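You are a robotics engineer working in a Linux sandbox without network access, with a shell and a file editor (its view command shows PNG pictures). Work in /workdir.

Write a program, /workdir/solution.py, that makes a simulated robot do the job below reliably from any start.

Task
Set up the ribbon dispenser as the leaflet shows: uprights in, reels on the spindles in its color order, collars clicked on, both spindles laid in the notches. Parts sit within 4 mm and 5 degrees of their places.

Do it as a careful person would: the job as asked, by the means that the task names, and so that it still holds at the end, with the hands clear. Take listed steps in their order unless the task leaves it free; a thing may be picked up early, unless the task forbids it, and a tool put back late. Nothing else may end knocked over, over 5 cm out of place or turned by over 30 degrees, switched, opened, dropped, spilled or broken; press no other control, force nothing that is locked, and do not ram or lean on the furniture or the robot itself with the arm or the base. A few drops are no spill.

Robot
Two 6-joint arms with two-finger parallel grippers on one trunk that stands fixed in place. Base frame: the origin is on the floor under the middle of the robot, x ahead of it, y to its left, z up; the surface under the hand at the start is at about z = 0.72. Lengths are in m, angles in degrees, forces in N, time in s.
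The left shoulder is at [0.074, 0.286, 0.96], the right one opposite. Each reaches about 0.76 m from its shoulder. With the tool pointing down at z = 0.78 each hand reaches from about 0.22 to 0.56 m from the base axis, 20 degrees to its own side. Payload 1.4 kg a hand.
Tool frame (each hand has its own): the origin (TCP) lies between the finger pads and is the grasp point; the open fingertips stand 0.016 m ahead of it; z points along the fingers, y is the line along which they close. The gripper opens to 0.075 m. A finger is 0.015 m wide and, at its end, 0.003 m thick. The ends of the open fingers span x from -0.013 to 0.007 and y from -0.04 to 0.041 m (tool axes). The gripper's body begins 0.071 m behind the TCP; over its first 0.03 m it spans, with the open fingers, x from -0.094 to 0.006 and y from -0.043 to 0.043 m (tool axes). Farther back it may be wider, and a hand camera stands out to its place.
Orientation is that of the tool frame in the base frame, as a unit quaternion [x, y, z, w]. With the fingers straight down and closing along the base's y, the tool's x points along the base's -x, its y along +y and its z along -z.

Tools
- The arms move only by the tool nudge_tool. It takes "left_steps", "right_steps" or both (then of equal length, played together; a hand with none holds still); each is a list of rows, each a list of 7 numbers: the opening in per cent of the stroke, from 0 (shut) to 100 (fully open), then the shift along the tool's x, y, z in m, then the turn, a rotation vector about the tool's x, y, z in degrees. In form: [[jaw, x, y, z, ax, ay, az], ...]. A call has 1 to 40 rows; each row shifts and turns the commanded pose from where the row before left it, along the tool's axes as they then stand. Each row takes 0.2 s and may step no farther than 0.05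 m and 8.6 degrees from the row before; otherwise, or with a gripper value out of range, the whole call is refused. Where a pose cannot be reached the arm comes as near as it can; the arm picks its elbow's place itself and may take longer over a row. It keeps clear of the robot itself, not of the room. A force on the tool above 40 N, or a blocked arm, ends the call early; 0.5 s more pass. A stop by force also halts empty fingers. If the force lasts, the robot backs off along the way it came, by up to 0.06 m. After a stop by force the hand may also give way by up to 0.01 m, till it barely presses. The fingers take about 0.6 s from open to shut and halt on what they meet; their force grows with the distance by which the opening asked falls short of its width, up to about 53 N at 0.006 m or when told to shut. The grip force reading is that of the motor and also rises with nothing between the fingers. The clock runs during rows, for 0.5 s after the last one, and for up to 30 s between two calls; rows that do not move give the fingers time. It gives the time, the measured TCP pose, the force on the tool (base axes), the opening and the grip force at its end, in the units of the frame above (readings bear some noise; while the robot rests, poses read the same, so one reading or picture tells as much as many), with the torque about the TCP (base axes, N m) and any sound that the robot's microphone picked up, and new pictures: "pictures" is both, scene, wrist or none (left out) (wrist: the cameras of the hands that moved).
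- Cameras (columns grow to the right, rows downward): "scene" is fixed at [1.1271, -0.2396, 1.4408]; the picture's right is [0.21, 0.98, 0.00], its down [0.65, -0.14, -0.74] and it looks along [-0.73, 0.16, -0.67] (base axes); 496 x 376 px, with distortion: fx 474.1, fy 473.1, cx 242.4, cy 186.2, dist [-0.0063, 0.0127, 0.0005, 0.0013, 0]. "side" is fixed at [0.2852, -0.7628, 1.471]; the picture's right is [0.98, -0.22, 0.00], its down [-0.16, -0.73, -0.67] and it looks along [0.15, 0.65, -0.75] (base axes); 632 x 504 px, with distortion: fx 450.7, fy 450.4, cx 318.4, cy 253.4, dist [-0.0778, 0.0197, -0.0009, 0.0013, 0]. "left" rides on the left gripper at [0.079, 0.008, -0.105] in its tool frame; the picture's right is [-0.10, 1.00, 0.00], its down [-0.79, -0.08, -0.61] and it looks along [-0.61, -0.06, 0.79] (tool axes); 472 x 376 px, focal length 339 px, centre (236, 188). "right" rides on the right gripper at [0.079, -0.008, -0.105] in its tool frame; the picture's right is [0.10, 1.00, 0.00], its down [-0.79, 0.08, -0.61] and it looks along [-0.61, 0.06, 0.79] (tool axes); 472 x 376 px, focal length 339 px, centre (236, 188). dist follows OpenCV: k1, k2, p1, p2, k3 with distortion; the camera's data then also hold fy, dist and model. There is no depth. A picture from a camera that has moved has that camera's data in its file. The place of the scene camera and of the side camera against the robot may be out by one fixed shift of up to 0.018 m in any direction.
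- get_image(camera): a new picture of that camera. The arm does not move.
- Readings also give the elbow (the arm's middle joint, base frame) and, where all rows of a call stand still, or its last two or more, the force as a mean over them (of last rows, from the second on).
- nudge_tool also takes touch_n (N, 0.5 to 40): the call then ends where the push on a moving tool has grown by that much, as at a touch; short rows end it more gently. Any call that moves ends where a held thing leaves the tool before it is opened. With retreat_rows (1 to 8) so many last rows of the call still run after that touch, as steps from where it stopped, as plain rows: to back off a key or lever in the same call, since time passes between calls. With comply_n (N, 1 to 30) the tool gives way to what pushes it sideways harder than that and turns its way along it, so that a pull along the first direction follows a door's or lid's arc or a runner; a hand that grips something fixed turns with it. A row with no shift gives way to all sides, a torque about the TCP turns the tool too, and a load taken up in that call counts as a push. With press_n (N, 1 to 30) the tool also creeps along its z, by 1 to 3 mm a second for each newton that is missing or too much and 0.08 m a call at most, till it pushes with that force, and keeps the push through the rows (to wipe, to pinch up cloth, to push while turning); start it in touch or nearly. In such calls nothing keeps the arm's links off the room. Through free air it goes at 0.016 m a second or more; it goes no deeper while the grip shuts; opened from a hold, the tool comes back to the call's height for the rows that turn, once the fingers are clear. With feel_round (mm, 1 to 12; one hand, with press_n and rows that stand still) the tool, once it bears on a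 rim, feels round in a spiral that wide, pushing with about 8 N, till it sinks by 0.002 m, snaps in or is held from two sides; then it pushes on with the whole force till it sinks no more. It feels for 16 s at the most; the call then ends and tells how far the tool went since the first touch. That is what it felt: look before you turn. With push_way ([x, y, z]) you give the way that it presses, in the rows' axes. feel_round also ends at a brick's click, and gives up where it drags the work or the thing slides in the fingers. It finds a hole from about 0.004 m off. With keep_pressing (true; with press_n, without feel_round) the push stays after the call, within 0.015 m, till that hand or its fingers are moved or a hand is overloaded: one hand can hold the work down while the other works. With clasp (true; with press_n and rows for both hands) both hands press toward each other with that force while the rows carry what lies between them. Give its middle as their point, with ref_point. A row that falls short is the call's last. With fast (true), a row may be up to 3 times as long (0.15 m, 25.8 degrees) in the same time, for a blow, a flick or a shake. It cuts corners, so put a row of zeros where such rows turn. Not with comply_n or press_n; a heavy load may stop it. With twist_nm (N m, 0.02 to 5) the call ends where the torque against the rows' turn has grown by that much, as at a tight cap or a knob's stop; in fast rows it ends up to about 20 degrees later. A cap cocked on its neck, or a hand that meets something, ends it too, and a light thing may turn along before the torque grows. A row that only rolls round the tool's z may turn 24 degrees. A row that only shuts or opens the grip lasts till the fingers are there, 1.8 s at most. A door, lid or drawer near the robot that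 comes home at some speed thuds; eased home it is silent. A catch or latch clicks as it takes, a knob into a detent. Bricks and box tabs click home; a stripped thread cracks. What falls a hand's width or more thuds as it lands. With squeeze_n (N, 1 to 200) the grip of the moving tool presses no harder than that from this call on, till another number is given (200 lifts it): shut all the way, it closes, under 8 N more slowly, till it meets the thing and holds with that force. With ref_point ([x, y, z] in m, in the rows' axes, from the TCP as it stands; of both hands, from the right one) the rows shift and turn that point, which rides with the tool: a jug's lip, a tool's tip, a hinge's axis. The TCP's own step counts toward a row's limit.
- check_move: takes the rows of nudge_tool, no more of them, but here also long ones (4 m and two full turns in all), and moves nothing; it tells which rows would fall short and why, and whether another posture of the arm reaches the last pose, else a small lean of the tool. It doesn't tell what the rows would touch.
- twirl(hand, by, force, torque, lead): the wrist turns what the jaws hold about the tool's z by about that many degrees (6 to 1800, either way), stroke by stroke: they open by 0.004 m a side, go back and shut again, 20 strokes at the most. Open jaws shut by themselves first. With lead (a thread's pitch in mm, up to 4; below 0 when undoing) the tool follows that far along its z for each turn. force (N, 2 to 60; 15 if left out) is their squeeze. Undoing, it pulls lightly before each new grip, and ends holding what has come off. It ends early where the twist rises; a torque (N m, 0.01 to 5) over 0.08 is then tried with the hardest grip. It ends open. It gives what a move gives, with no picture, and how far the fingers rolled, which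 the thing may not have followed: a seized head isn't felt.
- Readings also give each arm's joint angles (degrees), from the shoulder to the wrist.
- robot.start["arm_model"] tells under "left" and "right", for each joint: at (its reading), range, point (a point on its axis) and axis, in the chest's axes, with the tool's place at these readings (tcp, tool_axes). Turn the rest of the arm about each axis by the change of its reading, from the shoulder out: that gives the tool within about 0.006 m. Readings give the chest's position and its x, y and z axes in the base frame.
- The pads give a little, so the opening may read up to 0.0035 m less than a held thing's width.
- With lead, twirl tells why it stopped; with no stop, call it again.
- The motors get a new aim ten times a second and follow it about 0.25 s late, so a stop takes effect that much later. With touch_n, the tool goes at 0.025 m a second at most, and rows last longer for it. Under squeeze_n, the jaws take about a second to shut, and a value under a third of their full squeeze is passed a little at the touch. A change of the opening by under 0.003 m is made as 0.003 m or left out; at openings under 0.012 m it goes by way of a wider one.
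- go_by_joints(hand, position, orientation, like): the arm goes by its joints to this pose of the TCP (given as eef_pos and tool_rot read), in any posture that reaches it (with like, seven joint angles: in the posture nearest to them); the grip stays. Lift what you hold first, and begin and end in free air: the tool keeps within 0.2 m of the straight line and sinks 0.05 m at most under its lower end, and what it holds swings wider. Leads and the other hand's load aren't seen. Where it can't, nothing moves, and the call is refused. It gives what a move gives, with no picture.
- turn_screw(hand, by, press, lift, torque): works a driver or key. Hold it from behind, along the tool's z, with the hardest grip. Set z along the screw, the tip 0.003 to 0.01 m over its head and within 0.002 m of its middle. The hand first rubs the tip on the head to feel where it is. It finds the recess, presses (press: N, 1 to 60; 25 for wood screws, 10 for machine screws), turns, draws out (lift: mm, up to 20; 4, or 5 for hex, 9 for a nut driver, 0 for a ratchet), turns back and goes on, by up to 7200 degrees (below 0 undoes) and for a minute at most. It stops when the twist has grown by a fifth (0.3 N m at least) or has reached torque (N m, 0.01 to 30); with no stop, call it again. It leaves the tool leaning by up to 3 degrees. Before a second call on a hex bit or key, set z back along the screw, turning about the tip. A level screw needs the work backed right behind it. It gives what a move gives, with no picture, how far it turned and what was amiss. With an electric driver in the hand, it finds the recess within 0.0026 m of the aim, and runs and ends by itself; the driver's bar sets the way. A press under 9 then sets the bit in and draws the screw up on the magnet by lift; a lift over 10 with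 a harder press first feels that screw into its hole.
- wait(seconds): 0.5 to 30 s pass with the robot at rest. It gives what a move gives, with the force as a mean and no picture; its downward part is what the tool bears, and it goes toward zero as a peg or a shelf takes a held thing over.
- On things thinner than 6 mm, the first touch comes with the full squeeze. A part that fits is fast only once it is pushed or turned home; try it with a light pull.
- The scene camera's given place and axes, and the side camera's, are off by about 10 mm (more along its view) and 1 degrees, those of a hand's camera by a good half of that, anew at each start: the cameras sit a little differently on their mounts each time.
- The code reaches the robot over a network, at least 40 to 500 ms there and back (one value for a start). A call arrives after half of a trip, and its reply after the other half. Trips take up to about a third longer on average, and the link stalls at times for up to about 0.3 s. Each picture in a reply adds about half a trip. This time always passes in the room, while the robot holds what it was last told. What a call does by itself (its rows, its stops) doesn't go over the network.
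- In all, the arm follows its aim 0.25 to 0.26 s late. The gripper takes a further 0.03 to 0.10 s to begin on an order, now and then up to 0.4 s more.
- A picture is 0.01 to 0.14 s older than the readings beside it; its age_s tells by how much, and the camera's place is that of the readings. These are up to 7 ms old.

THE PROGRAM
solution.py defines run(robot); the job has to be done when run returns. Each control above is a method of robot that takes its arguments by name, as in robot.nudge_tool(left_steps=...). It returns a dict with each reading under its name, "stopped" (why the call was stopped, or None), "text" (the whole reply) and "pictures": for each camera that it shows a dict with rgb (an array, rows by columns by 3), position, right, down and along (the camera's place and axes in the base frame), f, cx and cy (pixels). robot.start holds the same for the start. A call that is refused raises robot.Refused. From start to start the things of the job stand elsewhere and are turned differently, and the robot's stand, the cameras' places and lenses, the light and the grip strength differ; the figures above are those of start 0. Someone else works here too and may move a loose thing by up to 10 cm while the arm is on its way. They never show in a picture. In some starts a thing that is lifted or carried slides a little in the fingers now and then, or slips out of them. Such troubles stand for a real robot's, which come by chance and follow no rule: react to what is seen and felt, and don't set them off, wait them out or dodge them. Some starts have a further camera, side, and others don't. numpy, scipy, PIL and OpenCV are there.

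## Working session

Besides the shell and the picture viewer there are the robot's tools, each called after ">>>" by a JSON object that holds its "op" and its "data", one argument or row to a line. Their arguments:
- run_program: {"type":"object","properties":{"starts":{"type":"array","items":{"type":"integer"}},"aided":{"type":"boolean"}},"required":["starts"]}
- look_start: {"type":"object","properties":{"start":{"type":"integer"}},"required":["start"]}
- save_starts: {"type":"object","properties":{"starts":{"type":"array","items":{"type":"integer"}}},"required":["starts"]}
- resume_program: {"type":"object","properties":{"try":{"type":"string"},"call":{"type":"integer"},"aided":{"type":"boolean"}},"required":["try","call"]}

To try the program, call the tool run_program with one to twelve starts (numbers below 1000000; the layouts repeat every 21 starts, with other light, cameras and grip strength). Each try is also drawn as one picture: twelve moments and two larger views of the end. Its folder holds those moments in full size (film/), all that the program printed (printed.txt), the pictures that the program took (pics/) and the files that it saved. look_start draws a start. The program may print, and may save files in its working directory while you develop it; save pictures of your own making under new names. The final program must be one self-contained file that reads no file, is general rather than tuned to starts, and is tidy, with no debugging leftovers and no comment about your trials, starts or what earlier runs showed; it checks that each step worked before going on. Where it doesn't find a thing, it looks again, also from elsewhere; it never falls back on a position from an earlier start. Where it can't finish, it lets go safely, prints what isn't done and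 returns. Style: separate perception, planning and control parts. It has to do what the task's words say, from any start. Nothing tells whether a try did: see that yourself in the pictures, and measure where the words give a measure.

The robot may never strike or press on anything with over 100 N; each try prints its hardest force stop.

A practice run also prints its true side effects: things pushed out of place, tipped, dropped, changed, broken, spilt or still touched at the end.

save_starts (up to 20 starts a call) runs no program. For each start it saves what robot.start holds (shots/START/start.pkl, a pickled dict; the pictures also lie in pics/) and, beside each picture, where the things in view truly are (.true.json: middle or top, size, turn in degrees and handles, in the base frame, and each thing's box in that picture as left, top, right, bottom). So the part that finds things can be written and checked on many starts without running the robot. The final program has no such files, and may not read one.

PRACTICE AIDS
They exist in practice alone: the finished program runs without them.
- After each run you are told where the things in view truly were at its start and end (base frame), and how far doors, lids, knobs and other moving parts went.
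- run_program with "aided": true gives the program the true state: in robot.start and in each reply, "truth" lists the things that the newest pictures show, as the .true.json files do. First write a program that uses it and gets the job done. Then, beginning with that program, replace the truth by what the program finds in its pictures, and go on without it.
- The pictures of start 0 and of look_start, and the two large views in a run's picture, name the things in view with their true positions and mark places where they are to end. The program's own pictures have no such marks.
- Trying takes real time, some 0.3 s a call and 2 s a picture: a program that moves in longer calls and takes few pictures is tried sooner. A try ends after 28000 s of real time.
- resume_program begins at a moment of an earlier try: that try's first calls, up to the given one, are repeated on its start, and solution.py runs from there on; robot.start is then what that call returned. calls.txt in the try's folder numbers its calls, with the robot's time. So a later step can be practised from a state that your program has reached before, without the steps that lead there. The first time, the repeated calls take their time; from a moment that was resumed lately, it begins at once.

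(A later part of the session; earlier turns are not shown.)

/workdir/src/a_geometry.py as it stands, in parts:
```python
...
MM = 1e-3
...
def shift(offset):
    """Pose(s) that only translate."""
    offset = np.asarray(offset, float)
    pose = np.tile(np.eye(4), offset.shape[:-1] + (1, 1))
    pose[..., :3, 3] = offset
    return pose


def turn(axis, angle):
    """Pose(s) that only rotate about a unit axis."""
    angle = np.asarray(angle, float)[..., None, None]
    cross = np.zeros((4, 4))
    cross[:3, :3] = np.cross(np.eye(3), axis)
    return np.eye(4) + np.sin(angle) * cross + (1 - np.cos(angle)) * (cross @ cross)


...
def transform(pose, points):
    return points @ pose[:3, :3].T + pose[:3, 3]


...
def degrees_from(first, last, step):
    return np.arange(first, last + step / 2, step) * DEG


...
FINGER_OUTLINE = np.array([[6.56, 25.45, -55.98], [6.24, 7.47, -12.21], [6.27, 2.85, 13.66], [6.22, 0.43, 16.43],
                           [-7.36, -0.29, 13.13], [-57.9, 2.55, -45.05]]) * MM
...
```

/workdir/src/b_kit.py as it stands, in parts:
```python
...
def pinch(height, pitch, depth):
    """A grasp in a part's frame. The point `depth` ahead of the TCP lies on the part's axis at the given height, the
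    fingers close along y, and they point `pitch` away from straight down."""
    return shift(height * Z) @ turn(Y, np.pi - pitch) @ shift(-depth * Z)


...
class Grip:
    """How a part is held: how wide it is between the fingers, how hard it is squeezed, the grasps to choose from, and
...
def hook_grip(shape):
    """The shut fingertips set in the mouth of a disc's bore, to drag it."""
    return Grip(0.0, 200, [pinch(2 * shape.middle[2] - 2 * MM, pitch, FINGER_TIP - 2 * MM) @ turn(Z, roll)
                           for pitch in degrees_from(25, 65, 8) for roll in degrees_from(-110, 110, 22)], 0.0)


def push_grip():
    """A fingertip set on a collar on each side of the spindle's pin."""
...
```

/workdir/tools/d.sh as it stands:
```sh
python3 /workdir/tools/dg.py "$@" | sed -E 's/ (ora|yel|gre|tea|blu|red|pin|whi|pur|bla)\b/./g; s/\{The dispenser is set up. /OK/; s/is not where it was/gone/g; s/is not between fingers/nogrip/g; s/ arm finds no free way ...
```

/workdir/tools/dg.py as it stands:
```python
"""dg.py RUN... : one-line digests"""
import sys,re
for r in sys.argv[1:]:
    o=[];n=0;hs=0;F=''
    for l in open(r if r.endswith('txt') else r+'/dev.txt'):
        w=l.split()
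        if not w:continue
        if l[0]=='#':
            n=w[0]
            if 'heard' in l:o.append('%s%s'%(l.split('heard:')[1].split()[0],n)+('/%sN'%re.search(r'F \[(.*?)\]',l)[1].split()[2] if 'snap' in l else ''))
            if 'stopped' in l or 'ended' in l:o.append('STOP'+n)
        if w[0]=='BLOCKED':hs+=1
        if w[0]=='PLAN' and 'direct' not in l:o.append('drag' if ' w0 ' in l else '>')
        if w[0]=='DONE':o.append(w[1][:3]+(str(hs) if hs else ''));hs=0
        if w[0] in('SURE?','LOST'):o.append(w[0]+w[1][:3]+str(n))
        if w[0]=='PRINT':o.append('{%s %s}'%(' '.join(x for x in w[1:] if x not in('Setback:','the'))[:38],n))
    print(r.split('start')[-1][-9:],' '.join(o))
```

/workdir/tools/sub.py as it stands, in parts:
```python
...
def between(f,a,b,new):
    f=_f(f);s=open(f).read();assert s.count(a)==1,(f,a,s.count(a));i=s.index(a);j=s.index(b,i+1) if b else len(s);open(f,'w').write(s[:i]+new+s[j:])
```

```bash
cd /workdir && sed -n 162,245p runs/020_start110/dev.txt | grep -v "route\|see .*reel True\|see base\|see stand" | sed -E 's/ +/ /g' | cut -c1-150
```

```text
 PLAN collar w0 at [703.6 -37.7 726. ] -0.56 9.6s right pitch 49 h19 [677.7 -22.7 720. ]
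#47 t221 l nu 24 [ 324.9 423.6 1112.3] F [4.6 3.4 5.9] w75.1 g0 
#48 t228 r nu 33 [672.9 -42.8 811.7] F [ 1. -0.3 -0.1] w0.0 g44 PIC
 see collar True 0.94(1.1) n93 moved [-0.1 0.3 0. ] 0.0d 
#49 t231 r nu 6 [683.3 -37.1 788.8] F [-1.8 -1.2 0.7] w0.0 g44 PIC
 see collar True 0.97(0.8) n93 moved [-0. 0. 0.] 0.0d 
 lack [-1.5 0. -4.4]
#50 t232 r nu 5 [690.5 -34.5 773.4] F [-4.3 -2.4 1.4] w0.0 g44 
 lack [-0.9 -1.1 -1.8]
#51 t234 r nu 4 [699.8 -31.1 762.3] F [-13.7 -6.8 3.9] w0.0 g44 
 lack [ 0.8 -3.5 0.1]
#52 t235 r nu 1 [701.3 -35. 761.8] F [ 6. 3.7 -3. ] w0.0 g44 
 lack [-0.6 0.3 0.6]
#53 t237 r nu 8 [703.9 -34.8 758.1] F [3.7 1.6 2.1] w0.0 g44 
 lack [-3.7 -0.1 0. ]
#54 t239 r nu 5 [694.8 -33.2 759.2] F [12.5 5.8 -0.8] w0.0 g44 
 lack [-8.8 8.5 0. ]
#55 t241 r nu 6 [671.2 -20.6 747. ] F [ 1.4 -0.5 0.7] w0.0 g44 
 lack [1.9 4.1 0. ]
#56 t243 r nu 6 [666.5 -15.3 757.3] F [ 8.8 3.9 -4.3] w0.0 g44 
#57 t245 r nu 8 [636.3 -21.7 795.1] F [ 2.4 1.7 -0.6] w0.0 g44 PIC
 see collar True 0.17(0.6) 0.17(0.6) 0.92(2.1) n92 moved [ 24. -14.4 0. ] 0.0d 
#58 t246 r nu 2 [636.3 -21.5 795.5] F [ 2.3 2.4 -2. ] w15.1 g0 
#59 t248 r nu 6 [614.2 -29.8 833.6] F [ 3.6 1.6 -1.2] w15.1 g0 
 PLAN collar w0 at [701.6 -37.1 726. ] -0.48 5.8s right pitch 49 h19 [687.1 -33.3 720. ]
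#60 t258 r nu 6 [667.7 -38.2 807.9] F [-3.6 -1.4 0.8] w0.0 g46 PIC
 see collar True 0.94(0.9) n93 moved [-0.1 0. 0. ] 0.0d 
#61 t260 r nu 6 [681.3 -37.3 787.4] F [-3.8 -2.9 1.2] w0.0 g46 PIC
 see collar True 0.92(0.8) n93 moved [-0.1 -0. 0. ] 0.0d 
 lack [-0.5 -1.6 -2.8]
#62 t261 r nu 4 [689. -36.8 773.7] F [-4.1 -2.3 0.5] w0.0 g46 
 lack [-0.7 -0.1 -2. ]
#63 t263 r nu 4 [699. -34. 764.2] F [-4.8 -0.7 1.4] w0.0 g46 
 lack [-0.4 -0.3 -1.6]
#64 t264 r nu 1 [698.9 -33.8 762.9] F [-3.7 -1.9 1.2] w0.0 g46 
 lack [-0.3 -0.5 -0.3]
#65 t266 r nu 8 [701.3 -33.8 758.1] F [-3.6 -2. 5.1] w0.0 g47 
 lack [-2.9 -0.5 0. ]
#66 t267 r nu 5 [692. -34.8 758.4] F [4.4 1.6 1.9] w0.0 g46 
 lack [-9.6 7.3 0. ]
#67 t269 r nu 6 [674.2 -29.2 752.4] F [ 0.4 -0.5 -1. ] w0.0 g46 
#68 t272 r nu 8 [644.9 -35.5 796.4] F [ 6.1 2.5 -2.4] w0.0 g46 PIC
 see collar True 0.88(2.0) n92 moved [13.9 -3.8 0. ] 0.0d 
#69 t273 r nu 2 [644.8 -35.4 795.9] F [ 3.4 1.7 -1.2] w15.1 g0 
#70 t275 r nu 6 [620.8 -45.2 832.7] F [-2.9 -2.9 0.1] w15.1 g0 
 PLAN collar w0 at [701.1 -37.1 726. ] -0.44 8.1s right pitch 49 h19 [686.6 -33.2 720. ]
#71 t284 r nu 5 [667.3 -40. 809.8] F [-4.3 -1.8 0.9] w0.0 g46 PIC
 see collar True 0.94(0.8) n93 moved [-0.1 0. 0. ] 0.0d 
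#72 t286 r nu 6 [681.7 -38.5 787.8] F [-3.1 -1.1 0.9] w0.0 g46 PIC
 see collar True 0.97(0.9) n93 moved [-0. 0. 0.] 0.0d 
 lack [-1.2 -0.6 -3.4]
#73 t288 r nu 5 [687.8 -36.2 773. ] F [-12.3 -7.7 3.5] w0.0 g46 
 lack [ 0.2 -0.9 -1.5]
#74 t290 r nu 4 [698.2 -34.1 762.8] F [-14.4 -7.2 4.4] w0.0 g46 
 lack [ 0.2 -0.2 -0.5]
#75 t292 r nu 8 [701.9 -34.2 758.1] F [2. 2.2 2.7] w0.0 g46 
 lack [-3.7 -0.2 0. ]
#76 t294 r nu 5 [690.9 -34. 758.5] F [4.6 1.5 2.5] w0.0 g46 
 lack [-8.8 6.6 0. ]
#77 t295 r nu 6 [676.3 -28. 757.1] F [ 5.5 2.1 -2. ] w0.0 g46 
#78 t298 r nu 8 [645. -35.3 795.3] F [ 2.9 1. -1.2] w0.0 g46 PIC
 see collar True 0.83(1.8) 0.83(1.7) 0.83(1.2) n92 moved [12.1 -4.7 0. ] 0.0d 
#79 t299 r nu 2 [645.1 -35.6 795.3] F [ 2. 0.4 -1.5] w15.1 g0 
#80 t301 r nu 6 [622.2 -45.4 834.1] F [ 6.7 3.3 -2.9] w15.1 g0 
 PLAN collar w0 at [698.7 -37.9 726. ] -0.41 7.3s right pitch 49 h19 [684.2 -34. 720. ]
#81 t311 r nu 5 [665. -40.9 809.4] F [-2.2 -1.5 0.8] w0.0 g46 PIC
 see collar True 0.91(0.9) n93 moved [-0.1 -0.1 0. ] 0.0d 
#82 t313 r nu 6 [678.7 -38.4 789.1] F [-3.5 -2.2 1.1] w0.0 g46 PIC
 see collar True 0.88(0.7) n93 moved [-0. -0. 0.] 0.0d 
 lack [-0.5 -1.5 -4.6]
#83 t315 r nu 5 [685.8 -38.2 773.7] F [-3.6 -1. 0.6] w0.0 g46 
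 lack [-0.1 0.2 -2.1]
#84 t316 r nu 4 [695.8 -34.9 763. ] F [-5.1 -1.8 0.6] w0.0 g46 
 lack [ 0.2 -0.3 -0.6]
#85 t318 r nu 8 [697.4 -34.2 755. ] F [-4.2 -1.7 4.5] w0.0 g46 
 lack [-1.4 -1. 0. ]
#86 t320 r nu 5 [688.3 -33.5 755.9] F [4.9 1.9 1.2] w0.0 g46 
 lack [-8.5 5.3 0. ]
#87 t322 r nu 6 [677.1 -29.3 759.6] F [ 1.5 -0.8 -1.1] w0.0 g46 
#88 t324 r nu 8 [644.3 -37.5 794.8] F [ 3.1 1.8 -1.3] w0.0 g46 PIC
 see collar True 0.88(1.4) n75 moved [ 0.5 -9.1 0. ] 0.0d 
#89 t326 r nu 2 [644.4 -37.5 795.3] F [ 3. 1.9 -1.1] w15.1 g0 
#90 t328 r nu 6 [621.2 -45.3 834.2] F [ 4.2 2.3 -1.9] w15.1 g0 
 PLAN collar w31 at [684.7 -43.1 726. ] -0.63 0.2s right pitch 48 h19 [320. -0. 720.]
```

```bash
cd /workdir && grep -n "FINGER_OUTLINE\|FINGER_TIP" src/a_geometry.py | head; grep -n -A4 "^FINGER_OUTLINE" src/a_geometry.py; cat tools/ideal.py | head -60
```

```text
114:FINGER_OUTLINE = np.array([[6.56, 25.45, -55.98], [6.24, 7.47, -12.21], [6.27, 2.85, 13.66], [6.22, 0.43, 16.43],
119:FINGER_FRONT, FINGER_TIP = 6.5 * MM, 16.4 * MM
192:            rows += [[6, x, sign * (opening / 2 + radius), min(z, FINGER_TIP - radius), radius] for sign in (-1, 1)
114:FINGER_OUTLINE = np.array([[6.56, 25.45, -55.98], [6.24, 7.47, -12.21], [6.27, 2.85, 13.66], [6.22, 0.43, 16.43],
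115-                           [-7.36, -0.29, 13.13], [-57.9, 2.55, -45.05]]) * MM
116-# Cross-sections of a finger: z, least x, thickness. The greatest x is FINGER_FRONT all the way.
117-FINGER_SECTIONS = np.array([[16, -7, 2.8], [8, -12, 4], [0, -19, 5.4], [-12, -29, 7.5], [-24, -40, 12.5],
118-                            [-38, -52, 18], [-50, -70, 23], [-58, -92, 26], [-72, -92, 26]]) * MM
"""ideal.py RUN... : recorded survey, then the whole job with ideal kinematics and sight"""
from fake import *
import time
for run in [os.path.abspath(a) for a in sys.argv[1:] if a.startswith('runs')]:
    n=run.split('start')[-1];os.environ.update(DEVLOG='dev%s.txt'%n,DEVPKL='/dev/null',DEVFIT='/dev/null')
    G=load();f=Fake(run,G,22);L=G['Lookout'];old=L.survey;t0=time.time()
    def survey(s):
        old(s);G['log']('SURVEYED %.0fs'%(time.time()-t0))
        def watch(w,view,*sub):
            for t in w.kit:t.confirmed,t.misses=True,0
            return True
        G['World'].watch=watch;p=G['Worker'].push;G['Worker'].push=lambda w,m:(p(w,m),setattr(w.hands[m.arm],'snaps',w.hands[m.arm].snaps+1));G['Hand'].grips=lambda *a:True
        if os.environ.get('STOP'):raise End
    L.survey=survey;print(n,end=': ')
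    try:G['run'](f)
    except End:print()
    sys.stdout.flush()
```

```bash
cd /workdir && ./ed <<'E'
between('b','def hook_grip(shape):','def push_grip():','''def hook_grip(shape):
    """The lowest corner of the shut fingertips set in the mouth of a disc's bore, to drag it."""
    tips, grasps = np.array([[x, y, z] for x, _, z in FINGER_OUTLINE[3:5] for y in (-2.8 * MM, 2.8 * MM)]), []
    for pitch, roll in itertools.product(degrees_from(25, 65, 8), degrees_from(-110, 110, 22)):
        tool = pinch(0, pitch, 0) @ turn(Z, roll)
        corners = transform(tool, tips)
        lowest = np.average(corners, axis=0, weights=np.exp(-corners[:, 2] / (3 * MM)))
        grasps.append(shift(2 * shape.middle - 3 * MM * Z - lowest) @ tool)
    return Grip(0.0, 200, grasps, 0.0)


''')
E
cat tools/all.sh; (time bash tools/all.sh tools/ideal.py) > /tmp/ideal.out 2>&1 &
sleep 570; cat /tmp/ideal.out
```

```text
2525 solution.py
cd /workdir; python3 $1 runs/012_start{42,43,45,48,49,51} runs/014_start{44,46,50,52} > /tmp/a.txt 2>&1 & python3 $1 runs/012_start{53,54,55,56,57,59} runs/014_start{58,60,61,62} runs/019_start89 > /tmp/b.txt 2>&1; wait; cat /tmp/a.txt /tmp/b.txt | grep -v "is set up"
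```

```bash
sleep 330; cat /tmp/ideal.out
```

```text
real	9m49.687s
user	18m25.274s
sys	0m7.595s
```

>>> {"op": "run_program", "data": {
  "starts": [126,127,129,131,132,133,134,136,137,138,140,146],
  "aided": true
}}

```text
start 126: the program ran to its end; ended at 1678 s after 679 calls; force stops 0; side effects: none; picture: runs/022_start126/film.png
truly, at the start (base frame, m): ribbon dispenser base middle [0.5, -0.07, 0.731], turned -90.0 degrees; notched upright middle [0.404, 0.27, 0.765], turned -68.0 degrees; notched upright middle [0.444, 0.287, 0.765], turned -68.0 degrees; ribbon spindle middle [0.647, 0.109, 0.731], turned -37.0 degrees; satin reel middle [0.319, -0.042, 0.733], turned -83.0 degrees; satin reel middle [0.293, -0.486, 0.733], turned 45.0 degrees; satin reel middle [0.641, -0.078, 0.733], turned -132.0 degrees; satin reel middle [0.309, -0.227, 0.733], turned -112.0 degrees; satin reel middle [0.655, 0.034, 0.733], turned -175.0 degrees; ribbon spindle middle [0.361, 0.056, 0.731], turned -70.0 degrees; satin reel middle [0.417, -0.327, 0.733], turned 135.0 degrees; satin reel middle [0.3, -0.14, 0.733], turned -86.0 degrees; satin reel middle [0.538, -0.322, 0.733], turned 64.0 degrees; satin reel middle [0.263, 0.059, 0.733], turned 105.0 degrees; satin reel middle [0.31, -0.378, 0.733], turned -95.0 degrees; spindle collar middle [0.468, -0.219, 0.726], turned 51.0 degrees
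truly, at the end (base frame, m): ribbon dispenser base middle [0.518, -0.066, 0.731], turned -88.0 degrees; notched upright middle [0.521, -0.15, 0.765], turned 2.0 degrees; notched upright middle [0.515, 0.018, 0.765], turned 2.0 degrees; ribbon spindle middle [0.481, -0.069, 0.786], turned -178.0 degrees; satin reel middle [0.479, -0.014, 0.784], turned -178.0 degrees; satin reel middle [0.479, -0.04, 0.784], turned 2.0 degrees; satin reel middle [0.481, -0.069, 0.785], turned -178.0 degrees; satin reel middle [0.481, -0.095, 0.784], turned -178.0 degrees; satin reel middle [0.483, -0.121, 0.785], turned -178.0 degrees; ribbon spindle middle [0.557, -0.066, 0.786], turned -178.0 degrees; satin reel middle [0.555, -0.01, 0.784], turned -178.0 degrees; satin reel middle [0.556, -0.036, 0.785], turned 3.0 degrees; satin reel middle [0.557, -0.064, 0.785], turned 3.0 degrees; satin reel middle [0.558, -0.091, 0.784], turned -178.0 degrees; satin reel middle [0.559, -0.117, 0.784], turned 2.0 degrees; spindle collar middle [0.559, -0.136, 0.786], turned -178.0 degrees
The dispenser is set up.

start 127: the program ran to its end; ended at 1300 s after 535 calls; force stops 0; side effects: none; picture: runs/022_start127/film.png
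truly, at the start (base frame, m): ribbon dispenser base middle [0.597, -0.017, 0.731], turned 89.0 degrees; notched upright middle [0.293, 0.235, 0.765], turned -95.0 degrees; notched upright middle [0.337, 0.232, 0.765], turned -95.0 degrees; ribbon spindle middle [0.581, 0.299, 0.731], turned 117.0 degrees; satin reel middle [0.259, -0.004, 0.733], turned 65.0 degrees; satin reel middle [0.638, -0.201, 0.733], turned 79.0 degrees; satin reel middle [0.518, -0.196, 0.733], turned 176.0 degrees; satin reel middle [0.379, -0.194, 0.733], turned -155.0 degrees; satin reel middle [0.573, -0.297, 0.733], turned -38.0 degrees; ribbon spindle middle [0.421, 0.117, 0.731], turned -73.0 degrees; satin reel middle [0.446, -0.307, 0.733], turned -80.0 degrees; satin reel middle [0.348, -0.075, 0.733], turned -106.0 degrees; satin reel middle [0.281, -0.185, 0.733], turned 150.0 degrees; satin reel middle [0.285, 0.105, 0.733], turned -87.0 degrees; satin reel middle [0.316, -0.359, 0.733], turned 41.0 degrees; spindle collar middle [0.46, -0.077, 0.726], turned -57.0 degrees
truly, at the end (base frame, m): ribbon dispenser base middle [0.597, -0.017, 0.731], turned 89.0 degrees; notched upright middle [0.596, -0.101, 0.765], turned 179.0 degrees; notched upright middle [0.599, 0.066, 0.765], turned -1.0 degrees; ribbon spindle middle [0.545, 0.194, 0.822], turned 138.0 degrees; satin reel middle [0.546, 0.194, 0.767], turned 126.0 degrees; satin reel middle [0.546, 0.194, 0.793], turned 169.0 degrees; satin reel middle [0.545, 0.193, 0.819], turned 170.0 degrees; satin reel middle [0.545, 0.194, 0.845], turned -111.0 degrees; satin reel middle [0.546, 0.195, 0.871], turned 128.0 degrees; ribbon spindle middle [0.357, -0.002, 0.747], turned -68.0 degrees; satin reel middle [0.306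, -0.023, 0.748], turned 112.0 degrees; satin reel middle [0.33, -0.012, 0.748], turned -68.0 degrees; satin reel middle [0.356, -0.002, 0.748], turned -69.0 degrees; satin reel middle [0.38, 0.008, 0.748], turned -68.0 degrees; satin reel middle [0.404, 0.018, 0.748], turned -68.0 degrees; spindle collar middle [0.422, 0.026, 0.747], turned -67.0 degrees
Stopped, because the spindle has slid in the fingers. Not done: spindles laid in the notches.

start 129: the program ran to its end; ended at 1331 s after 545 calls; force stops 0; side effects: none; picture: runs/022_start129/film.png
truly, at the start (base frame, m): ribbon dispenser base middle [0.5, 0.03, 0.731], turned -90.0 degrees; notched upright middle [0.277, 0.314, 0.765], turned -92.0 degrees; notched upright middle [0.321, 0.313, 0.765], turned -92.0 degrees; ribbon spindle middle [0.553, 0.369, 0.731], turned 87.0 degrees; satin reel middle [0.289, 0.024, 0.733], turned -151.0 degrees; satin reel middle [0.435, -0.131, 0.733], turned 175.0 degrees; satin reel middle [0.656, 0.055, 0.733], turned -73.0 degrees; satin reel middle [0.299, -0.074, 0.733], turned -17.0 degrees; satin reel middle [0.654, -0.192, 0.733], turned 176.0 degrees; ribbon spindle middle [0.653, 0.198, 0.731], turned 17.0 degrees; satin reel middle [0.651, -0.051, 0.733], turned 142.0 degrees; satin reel middle [0.284, -0.367, 0.733], turned 157.0 degrees; satin reel middle [0.41, -0.228, 0.733], turned -19.0 degrees; satin reel middle [0.339, 0.178, 0.733], turned 173.0 degrees; satin reel middle [0.262, -0.192, 0.733], turned -111.0 degrees; spindle collar middle [0.331, -0.221, 0.726], turned -101.0 degrees
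truly, at the end (base frame, m): ribbon dispenser base middle [0.5, 0.03, 0.731], turned -90.0 degrees; notched upright middle [0.5, -0.054, 0.765], turned 180.0 degrees; notched upright middle [0.5, 0.113, 0.765], turned 180.0 degrees; ribbon spindle middle [0.538, 0.029, 0.786], turned 0.0 degrees; satin reel middle [0.463, 0.084, 0.785], turned -180.0 degrees; satin reel middle [0.463, 0.058, 0.785], turned -180.0 degrees; satin reel middle [0.462, 0.03, 0.785], turned -179.0 degrees; satin reel middle [0.462, 0.003, 0.785], turned -1.0 degrees; satin reel middle [0.462, -0.023, 0.784], turned 180.0 degrees; ribbon spindle middle [0.462, 0.028, 0.786], turned 0.0 degrees; satin reel middle [0.538, 0.084, 0.784], turned 180.0 degrees; satin reel middle [0.538, 0.058, 0.784], turned 0.0 degrees; satin reel middle [0.539, 0.031, 0.785], turned 180.0 degrees; satin reel middle [0.539, 0.004, 0.785], turned 0.0 degrees; satin reel middle [0.538, -0.022, 0.784], turned 180.0 degrees; spindle collar middle [0.538, -0.041, 0.786], turned -180.0 degrees
The dispenser is set up.

start 131: the program ran to its end; ended at 1540 s after 572 calls; force stops 0; side effects: none; picture: runs/022_start131/film.png
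truly, at the start (base frame, m): ribbon dispenser base middle [0.544, 0.082, 0.731], turned -90.0 degrees; notched upright middle [0.327, 0.384, 0.765], turned -103.0 degrees; notched upright middle [0.37, 0.374, 0.765], turned -103.0 degrees; ribbon spindle middle [0.416, 0.309, 0.731], turned -39.0 degrees; satin reel middle [0.682, 0.06, 0.733], turned -30.0 degrees; satin reel middle [0.477, -0.073, 0.733], turned 92.0 degrees; satin reel middle [0.643, -0.083, 0.733], turned -88.0 degrees; satin reel middle [0.324, -0.086, 0.733], turned -83.0 degrees; satin reel middle [0.555, -0.173, 0.733], turned -110.0 degrees; ribbon spindle middle [0.588, 0.392, 0.731], turned 73.0 degrees; satin reel middle [0.356, -0.275, 0.733], turned 53.0 degrees; satin reel middle [0.413, 0.075, 0.733], turned -79.0 degrees; satin reel middle [0.459, -0.217, 0.733], turned -83.0 degrees; satin reel middle [0.342, 0.194, 0.733], turned -179.0 degrees; satin reel middle [0.345, -0.17, 0.733], turned -80.0 degrees; spindle collar middle [0.413, 0.197, 0.726], turned -94.0 degrees
truly, at the end (base frame, m): ribbon dispenser base middle [0.544, 0.082, 0.731], turned -90.0 degrees; notched upright middle [0.544, -0.002, 0.765], turned -180.0 degrees; notched upright middle [0.543, 0.166, 0.765], turned -180.0 degrees; ribbon spindle middle [0.581, 0.084, 0.786], turned -180.0 degrees; satin reel middle [0.507, 0.136, 0.784], turned 0.0 degrees; satin reel middle [0.506, 0.11, 0.784], turned -180.0 degrees; satin reel middle [0.507, 0.084, 0.784], turned -180.0 degrees; satin reel middle [0.507, 0.055, 0.784], turned 180.0 degrees; satin reel middle [0.507, 0.029, 0.784], turned -180.0 degrees; ribbon spindle middle [0.507, 0.081, 0.786], turned 0.0 degrees; satin reel middle [0.581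, 0.139, 0.784], turned 0.0 degrees; satin reel middle [0.581, 0.113, 0.784], turned -180.0 degrees; satin reel middle [0.582, 0.086, 0.784], turned -180.0 degrees; satin reel middle [0.581, 0.06, 0.784], turned -180.0 degrees; satin reel middle [0.581, 0.033, 0.784], turned -180.0 degrees; spindle collar middle [0.581, 0.013, 0.786], turned -180.0 degrees
The dispenser is set up.

start 132: the program ran to its end; ended at 1675 s after 587 calls; force stops 0; side effects: none; picture: runs/022_start132/film.png
truly, at the start (base frame, m): ribbon dispenser base middle [0.552, 0.09, 0.731], turned -85.0 degrees; notched upright middle [0.347, 0.33, 0.765], turned -73.0 degrees; notched upright middle [0.389, 0.343, 0.765], turned -73.0 degrees; ribbon spindle middle [0.677, 0.164, 0.731], turned -136.0 degrees; satin reel middle [0.285, 0.108, 0.733], turned -77.0 degrees; satin reel middle [0.429, -0.094, 0.733], turned -103.0 degrees; satin reel middle [0.617, -0.19, 0.733], turned 128.0 degrees; satin reel middle [0.331, -0.074, 0.733], turned -100.0 degrees; satin reel middle [0.56, -0.09, 0.733], turned -83.0 degrees; ribbon spindle middle [0.581, 0.383, 0.731], turned 102.0 degrees; satin reel middle [0.512, -0.19, 0.733], turned -95.0 degrees; satin reel middle [0.338, 0.027, 0.733], turned -91.0 degrees; satin reel middle [0.401, -0.194, 0.733], turned -86.0 degrees; satin reel middle [0.321, 0.205, 0.733], turned -93.0 degrees; satin reel middle [0.312, -0.171, 0.733], turned -23.0 degrees; spindle collar middle [0.713, 0.009, 0.726], turned -167.0 degrees
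truly, at the end (base frame, m): ribbon dispenser base middle [0.552, 0.09, 0.731], turned -85.0 degrees; notched upright middle [0.559, 0.006, 0.765], turned 5.0 degrees; notched upright middle [0.546, 0.173, 0.765], turned 4.0 degrees; ribbon spindle middle [0.515, 0.087, 0.786], turned 5.0 degrees; satin reel middle [0.511, 0.143, 0.784], turned 5.0 degrees; satin reel middle [0.513, 0.117, 0.784], turned -175.0 degrees; satin reel middle [0.515, 0.09, 0.785], turned -175.0 degrees; satin reel middle [0.517, 0.063, 0.784], turned -175.0 degrees; satin reel middle [0.519, 0.036, 0.784], turned -175.0 degrees; ribbon spindle middle [0.591, 0.093, 0.786], turned 5.0 degrees; satin reel middle [0.586, 0.149, 0.784], turned -175.0 degrees; satin reel middle [0.589, 0.123, 0.784], turned -175.0 degrees; satin reel middle [0.59, 0.096, 0.785], turned -175.0 degrees; satin reel middle [0.593, 0.068, 0.785], turned -175.0 degrees; satin reel middle [0.595, 0.042, 0.784], turned 5.0 degrees; spindle collar middle [0.596, 0.023, 0.786], turned -175.0 degrees
The dispenser is set up.

start 133: the program ran to its end; ended at 1802 s after 627 calls; force stops 0; side effects: none; picture: runs/022_start133/film.png
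truly, at the start (base frame, m): ribbon dispenser base middle [0.596, -0.028, 0.731], turned 86.0 degrees; notched upright middle [0.295, 0.236, 0.765], turned -95.0 degrees; notched upright middle [0.339, 0.231, 0.765], turned -95.0 degrees; ribbon spindle middle [0.236, 0.201, 0.731], turned -4.0 degrees; satin reel middle [0.355, -0.025, 0.733], turned 90.0 degrees; satin reel middle [0.564, -0.302, 0.733], turned 149.0 degrees; satin reel middle [0.539, -0.204, 0.733], turned 83.0 degrees; satin reel middle [0.285, -0.218, 0.733], turned -96.0 degrees; satin reel middle [0.648, -0.255, 0.733], turned 179.0 degrees; ribbon spindle middle [0.585, 0.125, 0.731], turned 91.0 degrees; satin reel middle [0.374, -0.167, 0.733], turned 43.0 degrees; satin reel middle [0.252, -0.044, 0.733], turned -23.0 degrees; satin reel middle [0.401, -0.299, 0.733], turned 123.0 degrees; satin reel middle [0.405, 0.111, 0.733], turned 4.0 degrees; satin reel middle [0.309, -0.364, 0.733], turned -165.0 degrees; spindle collar middle [0.43, 0.326, 0.726], turned 97.0 degrees
truly, at the end (base frame, m): ribbon dispenser base middle [0.597, -0.028, 0.731], turned 86.0 degrees; notched upright middle [0.591, -0.111, 0.765], turned 176.0 degrees; notched upright middle [0.603, 0.055, 0.765], turned -4.0 degrees; ribbon spindle middle [0.335, 0.017, 0.747], turned 118.0 degrees; satin reel middle [0.545, 0.195, 0.767], turned 105.0 degrees; satin reel middle [0.545, 0.195, 0.793], turned -75.0 degrees; satin reel middle [0.545, 0.195, 0.819], turned 150.0 degrees; satin reel middle [0.545, 0.196, 0.845], turned -46.0 degrees; satin reel middle [0.545, 0.195, 0.871], turned -105.0 degrees; ribbon spindle middle [0.545, 0.195, 0.822], turned -175.0 degrees; satin reel middle [0.287, -0.009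, 0.748], turned 118.0 degrees; satin reel middle [0.31, 0.003, 0.748], turned 118.0 degrees; satin reel middle [0.334, 0.017, 0.748], turned -62.0 degrees; satin reel middle [0.357, 0.029, 0.748], turned -62.0 degrees; satin reel middle [0.38, 0.042, 0.748], turned -62.0 degrees; spindle collar middle [0.545, 0.195, 0.893], turned 83.0 degrees
Stopped, because the spindle has slid in the fingers. Not done: spindles laid in the notches.

start 134: the program ran to its end; ended at 1584 s after 612 calls; force stops 0; side effects: none; picture: runs/022_start134/film.png
truly, at the start (base frame, m): ribbon dispenser base middle [0.45, 0.08, 0.731], turned -90.0 degrees; notched upright middle [0.246, 0.392, 0.765], turned -100.0 degrees; notched upright middle [0.289, 0.385, 0.765], turned -100.0 degrees; ribbon spindle middle [0.481, 0.23, 0.731], turned -95.0 degrees; satin reel middle [0.305, 0.056, 0.733], turned -128.0 degrees; satin reel middle [0.319, -0.047, 0.733], turned -101.0 degrees; satin reel middle [0.6, -0.062, 0.733], turned 144.0 degrees; satin reel middle [0.212, -0.071, 0.733], turned -42.0 degrees; satin reel middle [0.552, -0.191, 0.733], turned 160.0 degrees; ribbon spindle middle [0.628, 0.093, 0.731], turned 1.0 degrees; satin reel middle [0.36, -0.164, 0.733], turned -148.0 degrees; satin reel middle [0.211, 0.027, 0.733], turned -19.0 degrees; satin reel middle [0.252, -0.317, 0.733], turned 27.0 degrees; satin reel middle [0.269, 0.174, 0.733], turned 123.0 degrees; satin reel middle [0.264, -0.218, 0.733], turned -71.0 degrees; spindle collar middle [0.525, -0.112, 0.726], turned 175.0 degrees
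truly, at the end (base frame, m): ribbon dispenser base middle [0.45, 0.08, 0.731], turned -90.0 degrees; notched upright middle [0.449, -0.004, 0.765], turned 180.0 degrees; notched upright middle [0.449, 0.164, 0.765], turned 180.0 degrees; ribbon spindle middle [0.488, 0.082, 0.786], turned 0.0 degrees; satin reel middle [0.411, 0.135, 0.784], turned -180.0 degrees; satin reel middle [0.411, 0.109, 0.784], turned 0.0 degrees; satin reel middle [0.411, 0.082, 0.784], turned 180.0 degrees; satin reel middle [0.411, 0.055, 0.784], turned 0.0 degrees; satin reel middle [0.411, 0.028, 0.784], turned 180.0 degrees; ribbon spindle middle [0.411, 0.08, 0.786], turned 0.0 degrees; satin reel middle [0.487, 0.137, 0.784], turned 0.0 degrees; satin reel middle [0.488, 0.111, 0.784], turned -180.0 degrees; satin reel middle [0.488, 0.085, 0.785], turned 0.0 degrees; satin reel middle [0.488, 0.057, 0.785], turned 0.0 degrees; satin reel middle [0.488, 0.03, 0.784], turned -180.0 degrees; spindle collar middle [0.411, 0.009, 0.786], turned -180.0 degrees
The dispenser is set up.

start 136: the program ran to its end; ended at 1302 s after 556 calls; force stops 0; side effects: none; picture: runs/022_start136/film.png
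truly, at the start (base frame, m): ribbon dispenser base middle [0.5, -0.07, 0.731], turned -90.0 degrees; notched upright middle [0.278, 0.196, 0.765], turned -102.0 degrees; notched upright middle [0.321, 0.187, 0.765], turned -102.0 degrees; ribbon spindle middle [0.658, -0.031, 0.731], turned 10.0 degrees; satin reel middle [0.26, 0.007, 0.733], turned -160.0 degrees; satin reel middle [0.382, -0.269, 0.733], turned -86.0 degrees; satin reel middle [0.662, -0.25, 0.733], turned 179.0 degrees; satin reel middle [0.296, -0.273, 0.733], turned -73.0 degrees; satin reel middle [0.461, -0.327, 0.733], turned 81.0 degrees; ribbon spindle middle [0.478, 0.071, 0.731], turned -93.0 degrees; satin reel middle [0.571, -0.239, 0.733], turned -152.0 degrees; satin reel middle [0.37, -0.178, 0.733], turned -95.0 degrees; satin reel middle [0.309, -0.433, 0.733], turned -72.0 degrees; satin reel middle [0.58, 0.264, 0.733], turned -131.0 degrees; satin reel middle [0.463, -0.24, 0.733], turned 171.0 degrees; spindle collar middle [0.389, 0.284, 0.726], turned -79.0 degrees
truly, at the end (base frame, m): ribbon dispenser base middle [0.5, -0.07, 0.731], turned -90.0 degrees; notched upright middle [0.5, -0.154, 0.765], turned -180.0 degrees; notched upright middle [0.5, 0.014, 0.765], turned 180.0 degrees; ribbon spindle middle [0.463, -0.07, 0.786], turned 0.0 degrees; satin reel middle [0.463, -0.014, 0.784], turned 180.0 degrees; satin reel middle [0.463, -0.04, 0.784], turned 180.0 degrees; satin reel middle [0.463, -0.069, 0.785], turned -180.0 degrees; satin reel middle [0.463, -0.095, 0.784], turned 0.0 degrees; satin reel middle [0.463, -0.121, 0.784], turned -180.0 degrees; ribbon spindle middle [0.539, -0.072, 0.786], turned 0.0 degrees; satin reel middle [0.539, -0.017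, 0.784], turned -180.0 degrees; satin reel middle [0.539, -0.044, 0.785], turned -180.0 degrees; satin reel middle [0.539, -0.071, 0.784], turned -179.0 degrees; satin reel middle [0.54, -0.098, 0.784], turned 180.0 degrees; satin reel middle [0.539, -0.124, 0.784], turned -180.0 degrees; spindle collar middle [0.463, -0.14, 0.786], turned 180.0 degrees
The dispenser is set up.

start 137: the program ran to its end; ended at 333 s after 106 calls; force stops 1, the hardest at 40 N; side effects: none; picture: runs/022_start137/film.png
truly, at the start (base frame, m): ribbon dispenser base middle [0.479, -0.016, 0.731], turned -92.0 degrees; notched upright middle [0.229, 0.211, 0.765], turned -95.0 degrees; notched upright middle [0.273, 0.206, 0.765], turned -95.0 degrees; ribbon spindle middle [0.6, 0.032, 0.741], turned -152.0 degrees; satin reel middle [0.329, 0.036, 0.733], turned 37.0 degrees; satin reel middle [0.225, -0.082, 0.733], turned 176.0 degrees; satin reel middle [0.538, -0.214, 0.733], turned 103.0 degrees; satin reel middle [0.24, -0.212, 0.733], turned -126.0 degrees; satin reel middle [0.367, -0.319, 0.733], turned -73.0 degrees; ribbon spindle middle [0.526, 0.229, 0.731], turned -87.0 degrees; satin reel middle [0.453, -0.288, 0.733], turned -94.0 degrees; satin reel middle [0.312, -0.086, 0.733], turned 171.0 degrees; satin reel middle [0.256, -0.461, 0.733], turned -117.0 degrees; satin reel middle [0.226, 0.032, 0.733], turned -110.0 degrees; satin reel middle [0.275, -0.339, 0.733], turned -73.0 degrees; spindle collar middle [0.394, -0.209, 0.726], turned 167.0 degrees
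truly, at the end (base frame, m): ribbon dispenser base middle [0.479, -0.016, 0.731], turned -92.0 degrees; notched upright middle [0.229, 0.211, 0.765], turned -95.0 degrees; notched upright middle [0.273, 0.206, 0.765], turned -95.0 degrees; ribbon spindle middle [0.6, 0.032, 0.741], turned -152.0 degrees; satin reel middle [0.329, 0.036, 0.733], turned 37.0 degrees; satin reel middle [0.225, -0.082, 0.733], turned 176.0 degrees; satin reel middle [0.538, -0.214, 0.733], turned 103.0 degrees; satin reel middle [0.28, -0.016, 0.733], turned -21.0 degrees; satin reel middle [0.367, -0.319, 0.733], turned -73.0 degrees; ribbon spindle middle [0.526, 0.229, 0.731], turned -87.0 degrees; satin reel middle [0.453, -0.288, 0.733], turned -94.0 degrees; satin reel middle [0.312, -0.086, 0.733], turned 171.0 degrees; satin reel middle [0.256, -0.461, 0.733], turned -117.0 degrees; satin reel middle [0.226, 0.032, 0.733], turned -110.0 degrees; satin reel middle [0.275, -0.339, 0.733], turned -73.0 degrees; spindle collar middle [0.394, -0.209, 0.726], turned 167.0 degrees
Stopped, because a pose was out of reach. Not done: uprights in; reels on the spindles; collars clicked on; spindles laid in the notches.

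start 138: the program ran to its end; ended at 1250 s after 503 calls; force stops 0; side effects: none; picture: runs/022_start138/film.png
truly, at the start (base frame, m): ribbon dispenser base middle [0.6, -0.02, 0.731], turned -90.0 degrees; notched upright middle [0.374, 0.255, 0.765], turned -89.0 degrees; notched upright middle [0.418, 0.256, 0.765], turned -89.0 degrees; ribbon spindle middle [0.388, 0.142, 0.731], turned -98.0 degrees; satin reel middle [0.456, -0.252, 0.733], turned 167.0 degrees; satin reel middle [0.775, -0.205, 0.733], turned -171.0 degrees; satin reel middle [0.551, -0.275, 0.733], turned 96.0 degrees; satin reel middle [0.359, -0.107, 0.733], turned -150.0 degrees; satin reel middle [0.568, -0.181, 0.733], turned -82.0 degrees; ribbon spindle middle [0.753, 0.083, 0.731], turned -24.0 degrees; satin reel middle [0.736, -0.079, 0.733], turned 92.0 degrees; satin reel middle [0.449, -0.103, 0.733], turned -91.0 degrees; satin reel middle [0.652, -0.195, 0.733], turned 93.0 degrees; satin reel middle [0.552, 0.305, 0.733], turned 161.0 degrees; satin reel middle [0.41, -0.42, 0.733], turned -138.0 degrees; spindle collar middle [0.386, -0.019, 0.726], turned -24.0 degrees
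truly, at the end (base frame, m): ribbon dispenser base middle [0.6, -0.02, 0.731], turned -90.0 degrees; notched upright middle [0.601, -0.103, 0.765], turned 180.0 degrees; notched upright middle [0.6, 0.063, 0.765], turned 0.0 degrees; ribbon spindle middle [0.524, 0.194, 0.822], turned 121.0 degrees; satin reel middle [0.454, -0.297, 0.733], turned 169.0 degrees; satin reel middle [0.672, -0.231, 0.733], turned -169.0 degrees; satin reel middle [0.551, -0.275, 0.733], turned 96.0 degrees; satin reel middle [0.356, -0.109, 0.733], turned -151.0 degrees; satin reel middle [0.568, -0.181, 0.733], turned -82.0 degrees; ribbon spindle middle [0.62, 0.198, 0.822], turned -44.0 degrees; satin reel middle [0.525, 0.194, 0.767], turned -119.0 degrees; satin reel middle [0.524, 0.194, 0.793], turned -90.0 degrees; satin reel middle [0.525, 0.194, 0.819], turned 120.0 degrees; satin reel middle [0.525, 0.194, 0.845], turned 150.0 degrees; satin reel middle [0.523, 0.194, 0.871], turned -91.0 degrees; spindle collar middle [0.386, -0.019, 0.726], turned -24.0 degrees
Stopped, because the red reel does not come to sit in its place. Not done: reels on the spindles; collars clicked on; spindles laid in the notches.

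start 140: the program ran to its end; ended at 1827 s after 768 calls; force stops 0; side effects: none; picture: runs/022_start140/film.png
truly, at the start (base frame, m): ribbon dispenser base middle [0.654, 0.006, 0.731], turned 138.0 degrees; notched upright middle [0.364, 0.236, 0.765], turned -101.0 degrees; notched upright middle [0.407, 0.227, 0.765], turned -101.0 degrees; ribbon spindle middle [0.727, 0.236, 0.731], turned 54.0 degrees; satin reel middle [0.373, 0.072, 0.733], turned -94.0 degrees; satin reel middle [0.422, -0.363, 0.733], turned 74.0 degrees; satin reel middle [0.644, -0.186, 0.733], turned 101.0 degrees; satin reel middle [0.418, -0.176, 0.733], turned -79.0 degrees; satin reel middle [0.734, -0.29, 0.733], turned 105.0 degrees; ribbon spindle middle [0.575, 0.262, 0.731], turned -178.0 degrees; satin reel middle [0.606, -0.286, 0.733], turned -154.0 degrees; satin reel middle [0.39, -0.018, 0.733], turned -83.0 degrees; satin reel middle [0.518, -0.211, 0.733], turned -89.0 degrees; satin reel middle [0.468, 0.1, 0.733], turned 2.0 degrees; satin reel middle [0.366, -0.271, 0.733], turned -90.0 degrees; spindle collar middle [0.48, -0.069, 0.726], turned -14.0 degrees
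truly, at the end (base frame, m): ribbon dispenser base middle [0.653, 0.007, 0.731], turned 138.0 degrees; notched upright middle [0.715, -0.049, 0.765], turned -132.0 degrees; notched upright middle [0.59, 0.062, 0.765], turned -132.0 degrees; ribbon spindle middle [0.625, -0.02, 0.786], turned 48.0 degrees; satin reel middle [0.584, 0.017, 0.785], turned -132.0 degrees; satin reel middle [0.603, -0.001, 0.784], turned -132.0 degrees; satin reel middle [0.623, -0.018, 0.784], turned 48.0 degrees; satin reel middle [0.643, -0.037, 0.784], turned 48.0 degrees; satin reel middle [0.664, -0.055, 0.784], turned -132.0 degrees; ribbon spindle middle [0.679, 0.034, 0.786], turned 48.0 degrees; satin reel middle [0.638, 0.071, 0.784], turned -132.0 degrees; satin reel middle [0.657, 0.054, 0.784], turned -132.0 degrees; satin reel middle [0.678, 0.035, 0.784], turned 48.0 degrees; satin reel middle [0.698, 0.017, 0.784], turned 48.0 degrees; satin reel middle [0.718, 0.0, 0.784], turned -131.0 degrees; spindle collar middle [0.678, -0.067, 0.786], turned 48.0 degrees
The dispenser is set up.

start 146: the program ran to its end; ended at 1160 s after 496 calls; force stops 0; side effects: none; picture: runs/022_start146/film.png
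truly, at the start (base frame, m): ribbon dispenser base middle [0.5, -0.02, 0.731], turned -90.0 degrees; notched upright middle [0.273, 0.246, 0.765], turned -96.0 degrees; notched upright middle [0.317, 0.241, 0.765], turned -96.0 degrees; ribbon spindle middle [0.644, 0.036, 0.731], turned -151.0 degrees; satin reel middle [0.29, -0.033, 0.733], turned -106.0 degrees; satin reel middle [0.393, -0.214, 0.733], turned -167.0 degrees; satin reel middle [0.662, -0.226, 0.733], turned -155.0 degrees; satin reel middle [0.306, -0.209, 0.733], turned 84.0 degrees; satin reel middle [0.52, -0.176, 0.733], turned -89.0 degrees; ribbon spindle middle [0.66, 0.124, 0.731], turned -180.0 degrees; satin reel middle [0.531, -0.285, 0.733], turned 16.0 degrees; satin reel middle [0.341, -0.12, 0.733], turned -171.0 degrees; satin reel middle [0.411, -0.308, 0.733], turned -76.0 degrees; satin reel middle [0.305, 0.063, 0.733], turned 88.0 degrees; satin reel middle [0.3, -0.302, 0.733], turned -142.0 degrees; spindle collar middle [0.385, -0.003, 0.726], turned 18.0 degrees
truly, at the end (base frame, m): ribbon dispenser base middle [0.5, -0.02, 0.731], turned -90.0 degrees; notched upright middle [0.5, -0.104, 0.765], turned 180.0 degrees; notched upright middle [0.5, 0.064, 0.765], turned 0.0 degrees; ribbon spindle middle [0.538, -0.018, 0.786], turned -180.0 degrees; satin reel middle [0.462, 0.035, 0.784], turned -180.0 degrees; satin reel middle [0.462, 0.009, 0.784], turned -180.0 degrees; satin reel middle [0.462, -0.018, 0.785], turned -179.0 degrees; satin reel middle [0.463, -0.045, 0.784], turned 179.0 degrees; satin reel middle [0.462, -0.072, 0.784], turned 0.0 degrees; ribbon spindle middle [0.462, -0.02, 0.786], turned -180.0 degrees; satin reel middle [0.538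, 0.038, 0.784], turned 0.0 degrees; satin reel middle [0.538, 0.012, 0.784], turned 0.0 degrees; satin reel middle [0.538, -0.016, 0.785], turned -179.0 degrees; satin reel middle [0.538, -0.042, 0.785], turned 0.0 degrees; satin reel middle [0.538, -0.069, 0.784], turned -180.0 degrees; spindle collar middle [0.538, -0.088, 0.786], turned -180.0 degrees
The dispenser is set up.
```

```bash
cd /workdir && bash tools/d.sh runs/022_start* | cut -c1-900
```

```text
126 > upr upr spi..... spi. >. > SURE?bla#300... col snap#388/21.6N col snap#435/18.1N SURE?spi#438 spi SURE?spi#472 {spindle gone #538} SURE?spi#538 spi1 SURE?spi#540 {spindle does not go in #639} SURE?spi#645 spi6 SURE?spi#676 spi OK#679}
127 upr upr spi..... > SURE?spi#210 spi. >... >. col snap#405/20.8N col snap#443/13.2N SURE?spi#446 > {spindle has slid in fingers #470} SURE?spi#477 {spindle has slid in fingers #489} SURE?spi#496 {spindle has slid in fingers #508} SURE?spi#515 {spindle has slid in fingers #527} {Stopped, because spindle has slid in f #527}
129 upr upr > SURE?spi#85 spi1 >. >.... > SURE?spi#251 spi.... >. col snap#433/18.9N col snap#471/16.8N SURE?spi#474 > spi SURE?spi#514 spi SURE?spi#541 spi SURE?spi#543 spi OK#545}
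131 drag. drag col upr upr spi..... > SURE?spi#230 STOP#243 {left hand was stopped #243} LOSTspi#243 spi >.. >... col snap#425/21.3N > col snap#487/15.8N SURE?spi#490 > spi SURE?spi#537 spi SURE?spi#568 spi SURE?spi#570 spi OK#572}
132 > SURE?spi#37 spi drag col upr upr > SURE?spi#123 spi >..... > SURE?spi#264 spi.. >... > col snap#451/18.3N > col snap#504/15.6N SURE?spi#507 > spi SURE?spi#552 spi SURE?spi#583 spi SURE?spi#585 spi OK#587}
133 upr1 upr1 SURE?gre#159 spi..... > SURE?spi#271 spi SURE?pin#316. >. > SURE?bla#382. {purple reel gone #387} SURE?pur#387 LOSTpur#395. >. col snap#493/16.8N col snap#528/14.5N SURE?spi#531 > {spindle has slid in fingers #556} SURE?spi#563 {spindle has slid in fingers #575} SURE?spi#582 {spindle has slid in fingers #594} SURE?spi#601 {spindle gone #605} SURE?spi#605 {spindle has slid in fingers #619} {Stopped, because spindle has slid in f #619}
134 upr upr spi1 >. >... {blue reel gone #209} SURE?blu#209. > SURE?spi#252 > SURE?spi#266 > SURE?spi#286 spi.. >. >. >. col snap#482/21.9N col snap#518/21.7N SURE?spi#521 > spi SURE?spi#561 spi1 SURE?spi#608 spi SURE?spi#610 spi OK#612}
136 upr SURE?bla#76 upr spi >..... > SURE?spi#224 > SURE?spi#238 spi2 > SURE?bla#303.. >.. > SURE?bla#409. col snap#453/20.N col snap#492/14.3N SURE?spi#495 spi SURE?spi#522 spi SURE?spi#552 spi SURE?spi#554 spi OK#556}
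137 > {spindle nogrip #28} LOSTspi#28 > SURE?whi#51 > {a pose was out of reach #54} > {spindle nogrip #69} LOSTspi#69 > {a pose was out of reach #78} > STOP#93 {left hand was stopped #93} > {a pose was out of reach #101} > {a pose was out of reach #105} {Stopped, because a pose was out of rea #105}
138 > drag. > SURE?spi#64 spi > drag. upr upr spi.... >. > SURE?spi#295 spi drag drag drag SURE?red#382 drag SURE?red#394 drag drag drag SURE?red#425 drag drag SURE?red#447 drag drag SURE?red#469 drag SURE?red#481 drag drag {Stopped, because. reel does not com #500}
140 drag. upr upr spi >.. >... > SURE?spi#242 spi. >. >.. >. col snap#440/20.5N col snap#485/10.6N SURE?spi#488 > {left hand does not get to its place #537} SURE?spi#544 {left hand does not get to its place #562} SURE?spi#569 {right hand does not get to its place #586} SURE?spi#593 spi6 SURE?spi#719 > spi SURE?spi#763 spi SURE?spi#765 spi OK#768}
146 upr upr spi..... spi.. >.. >. col snap#366/19.9N col snap#401/16.8N SURE?spi#404 spi2 SURE?spi#466 spi SURE?spi#492 spi SURE?spi#494 spi OK#496}
```

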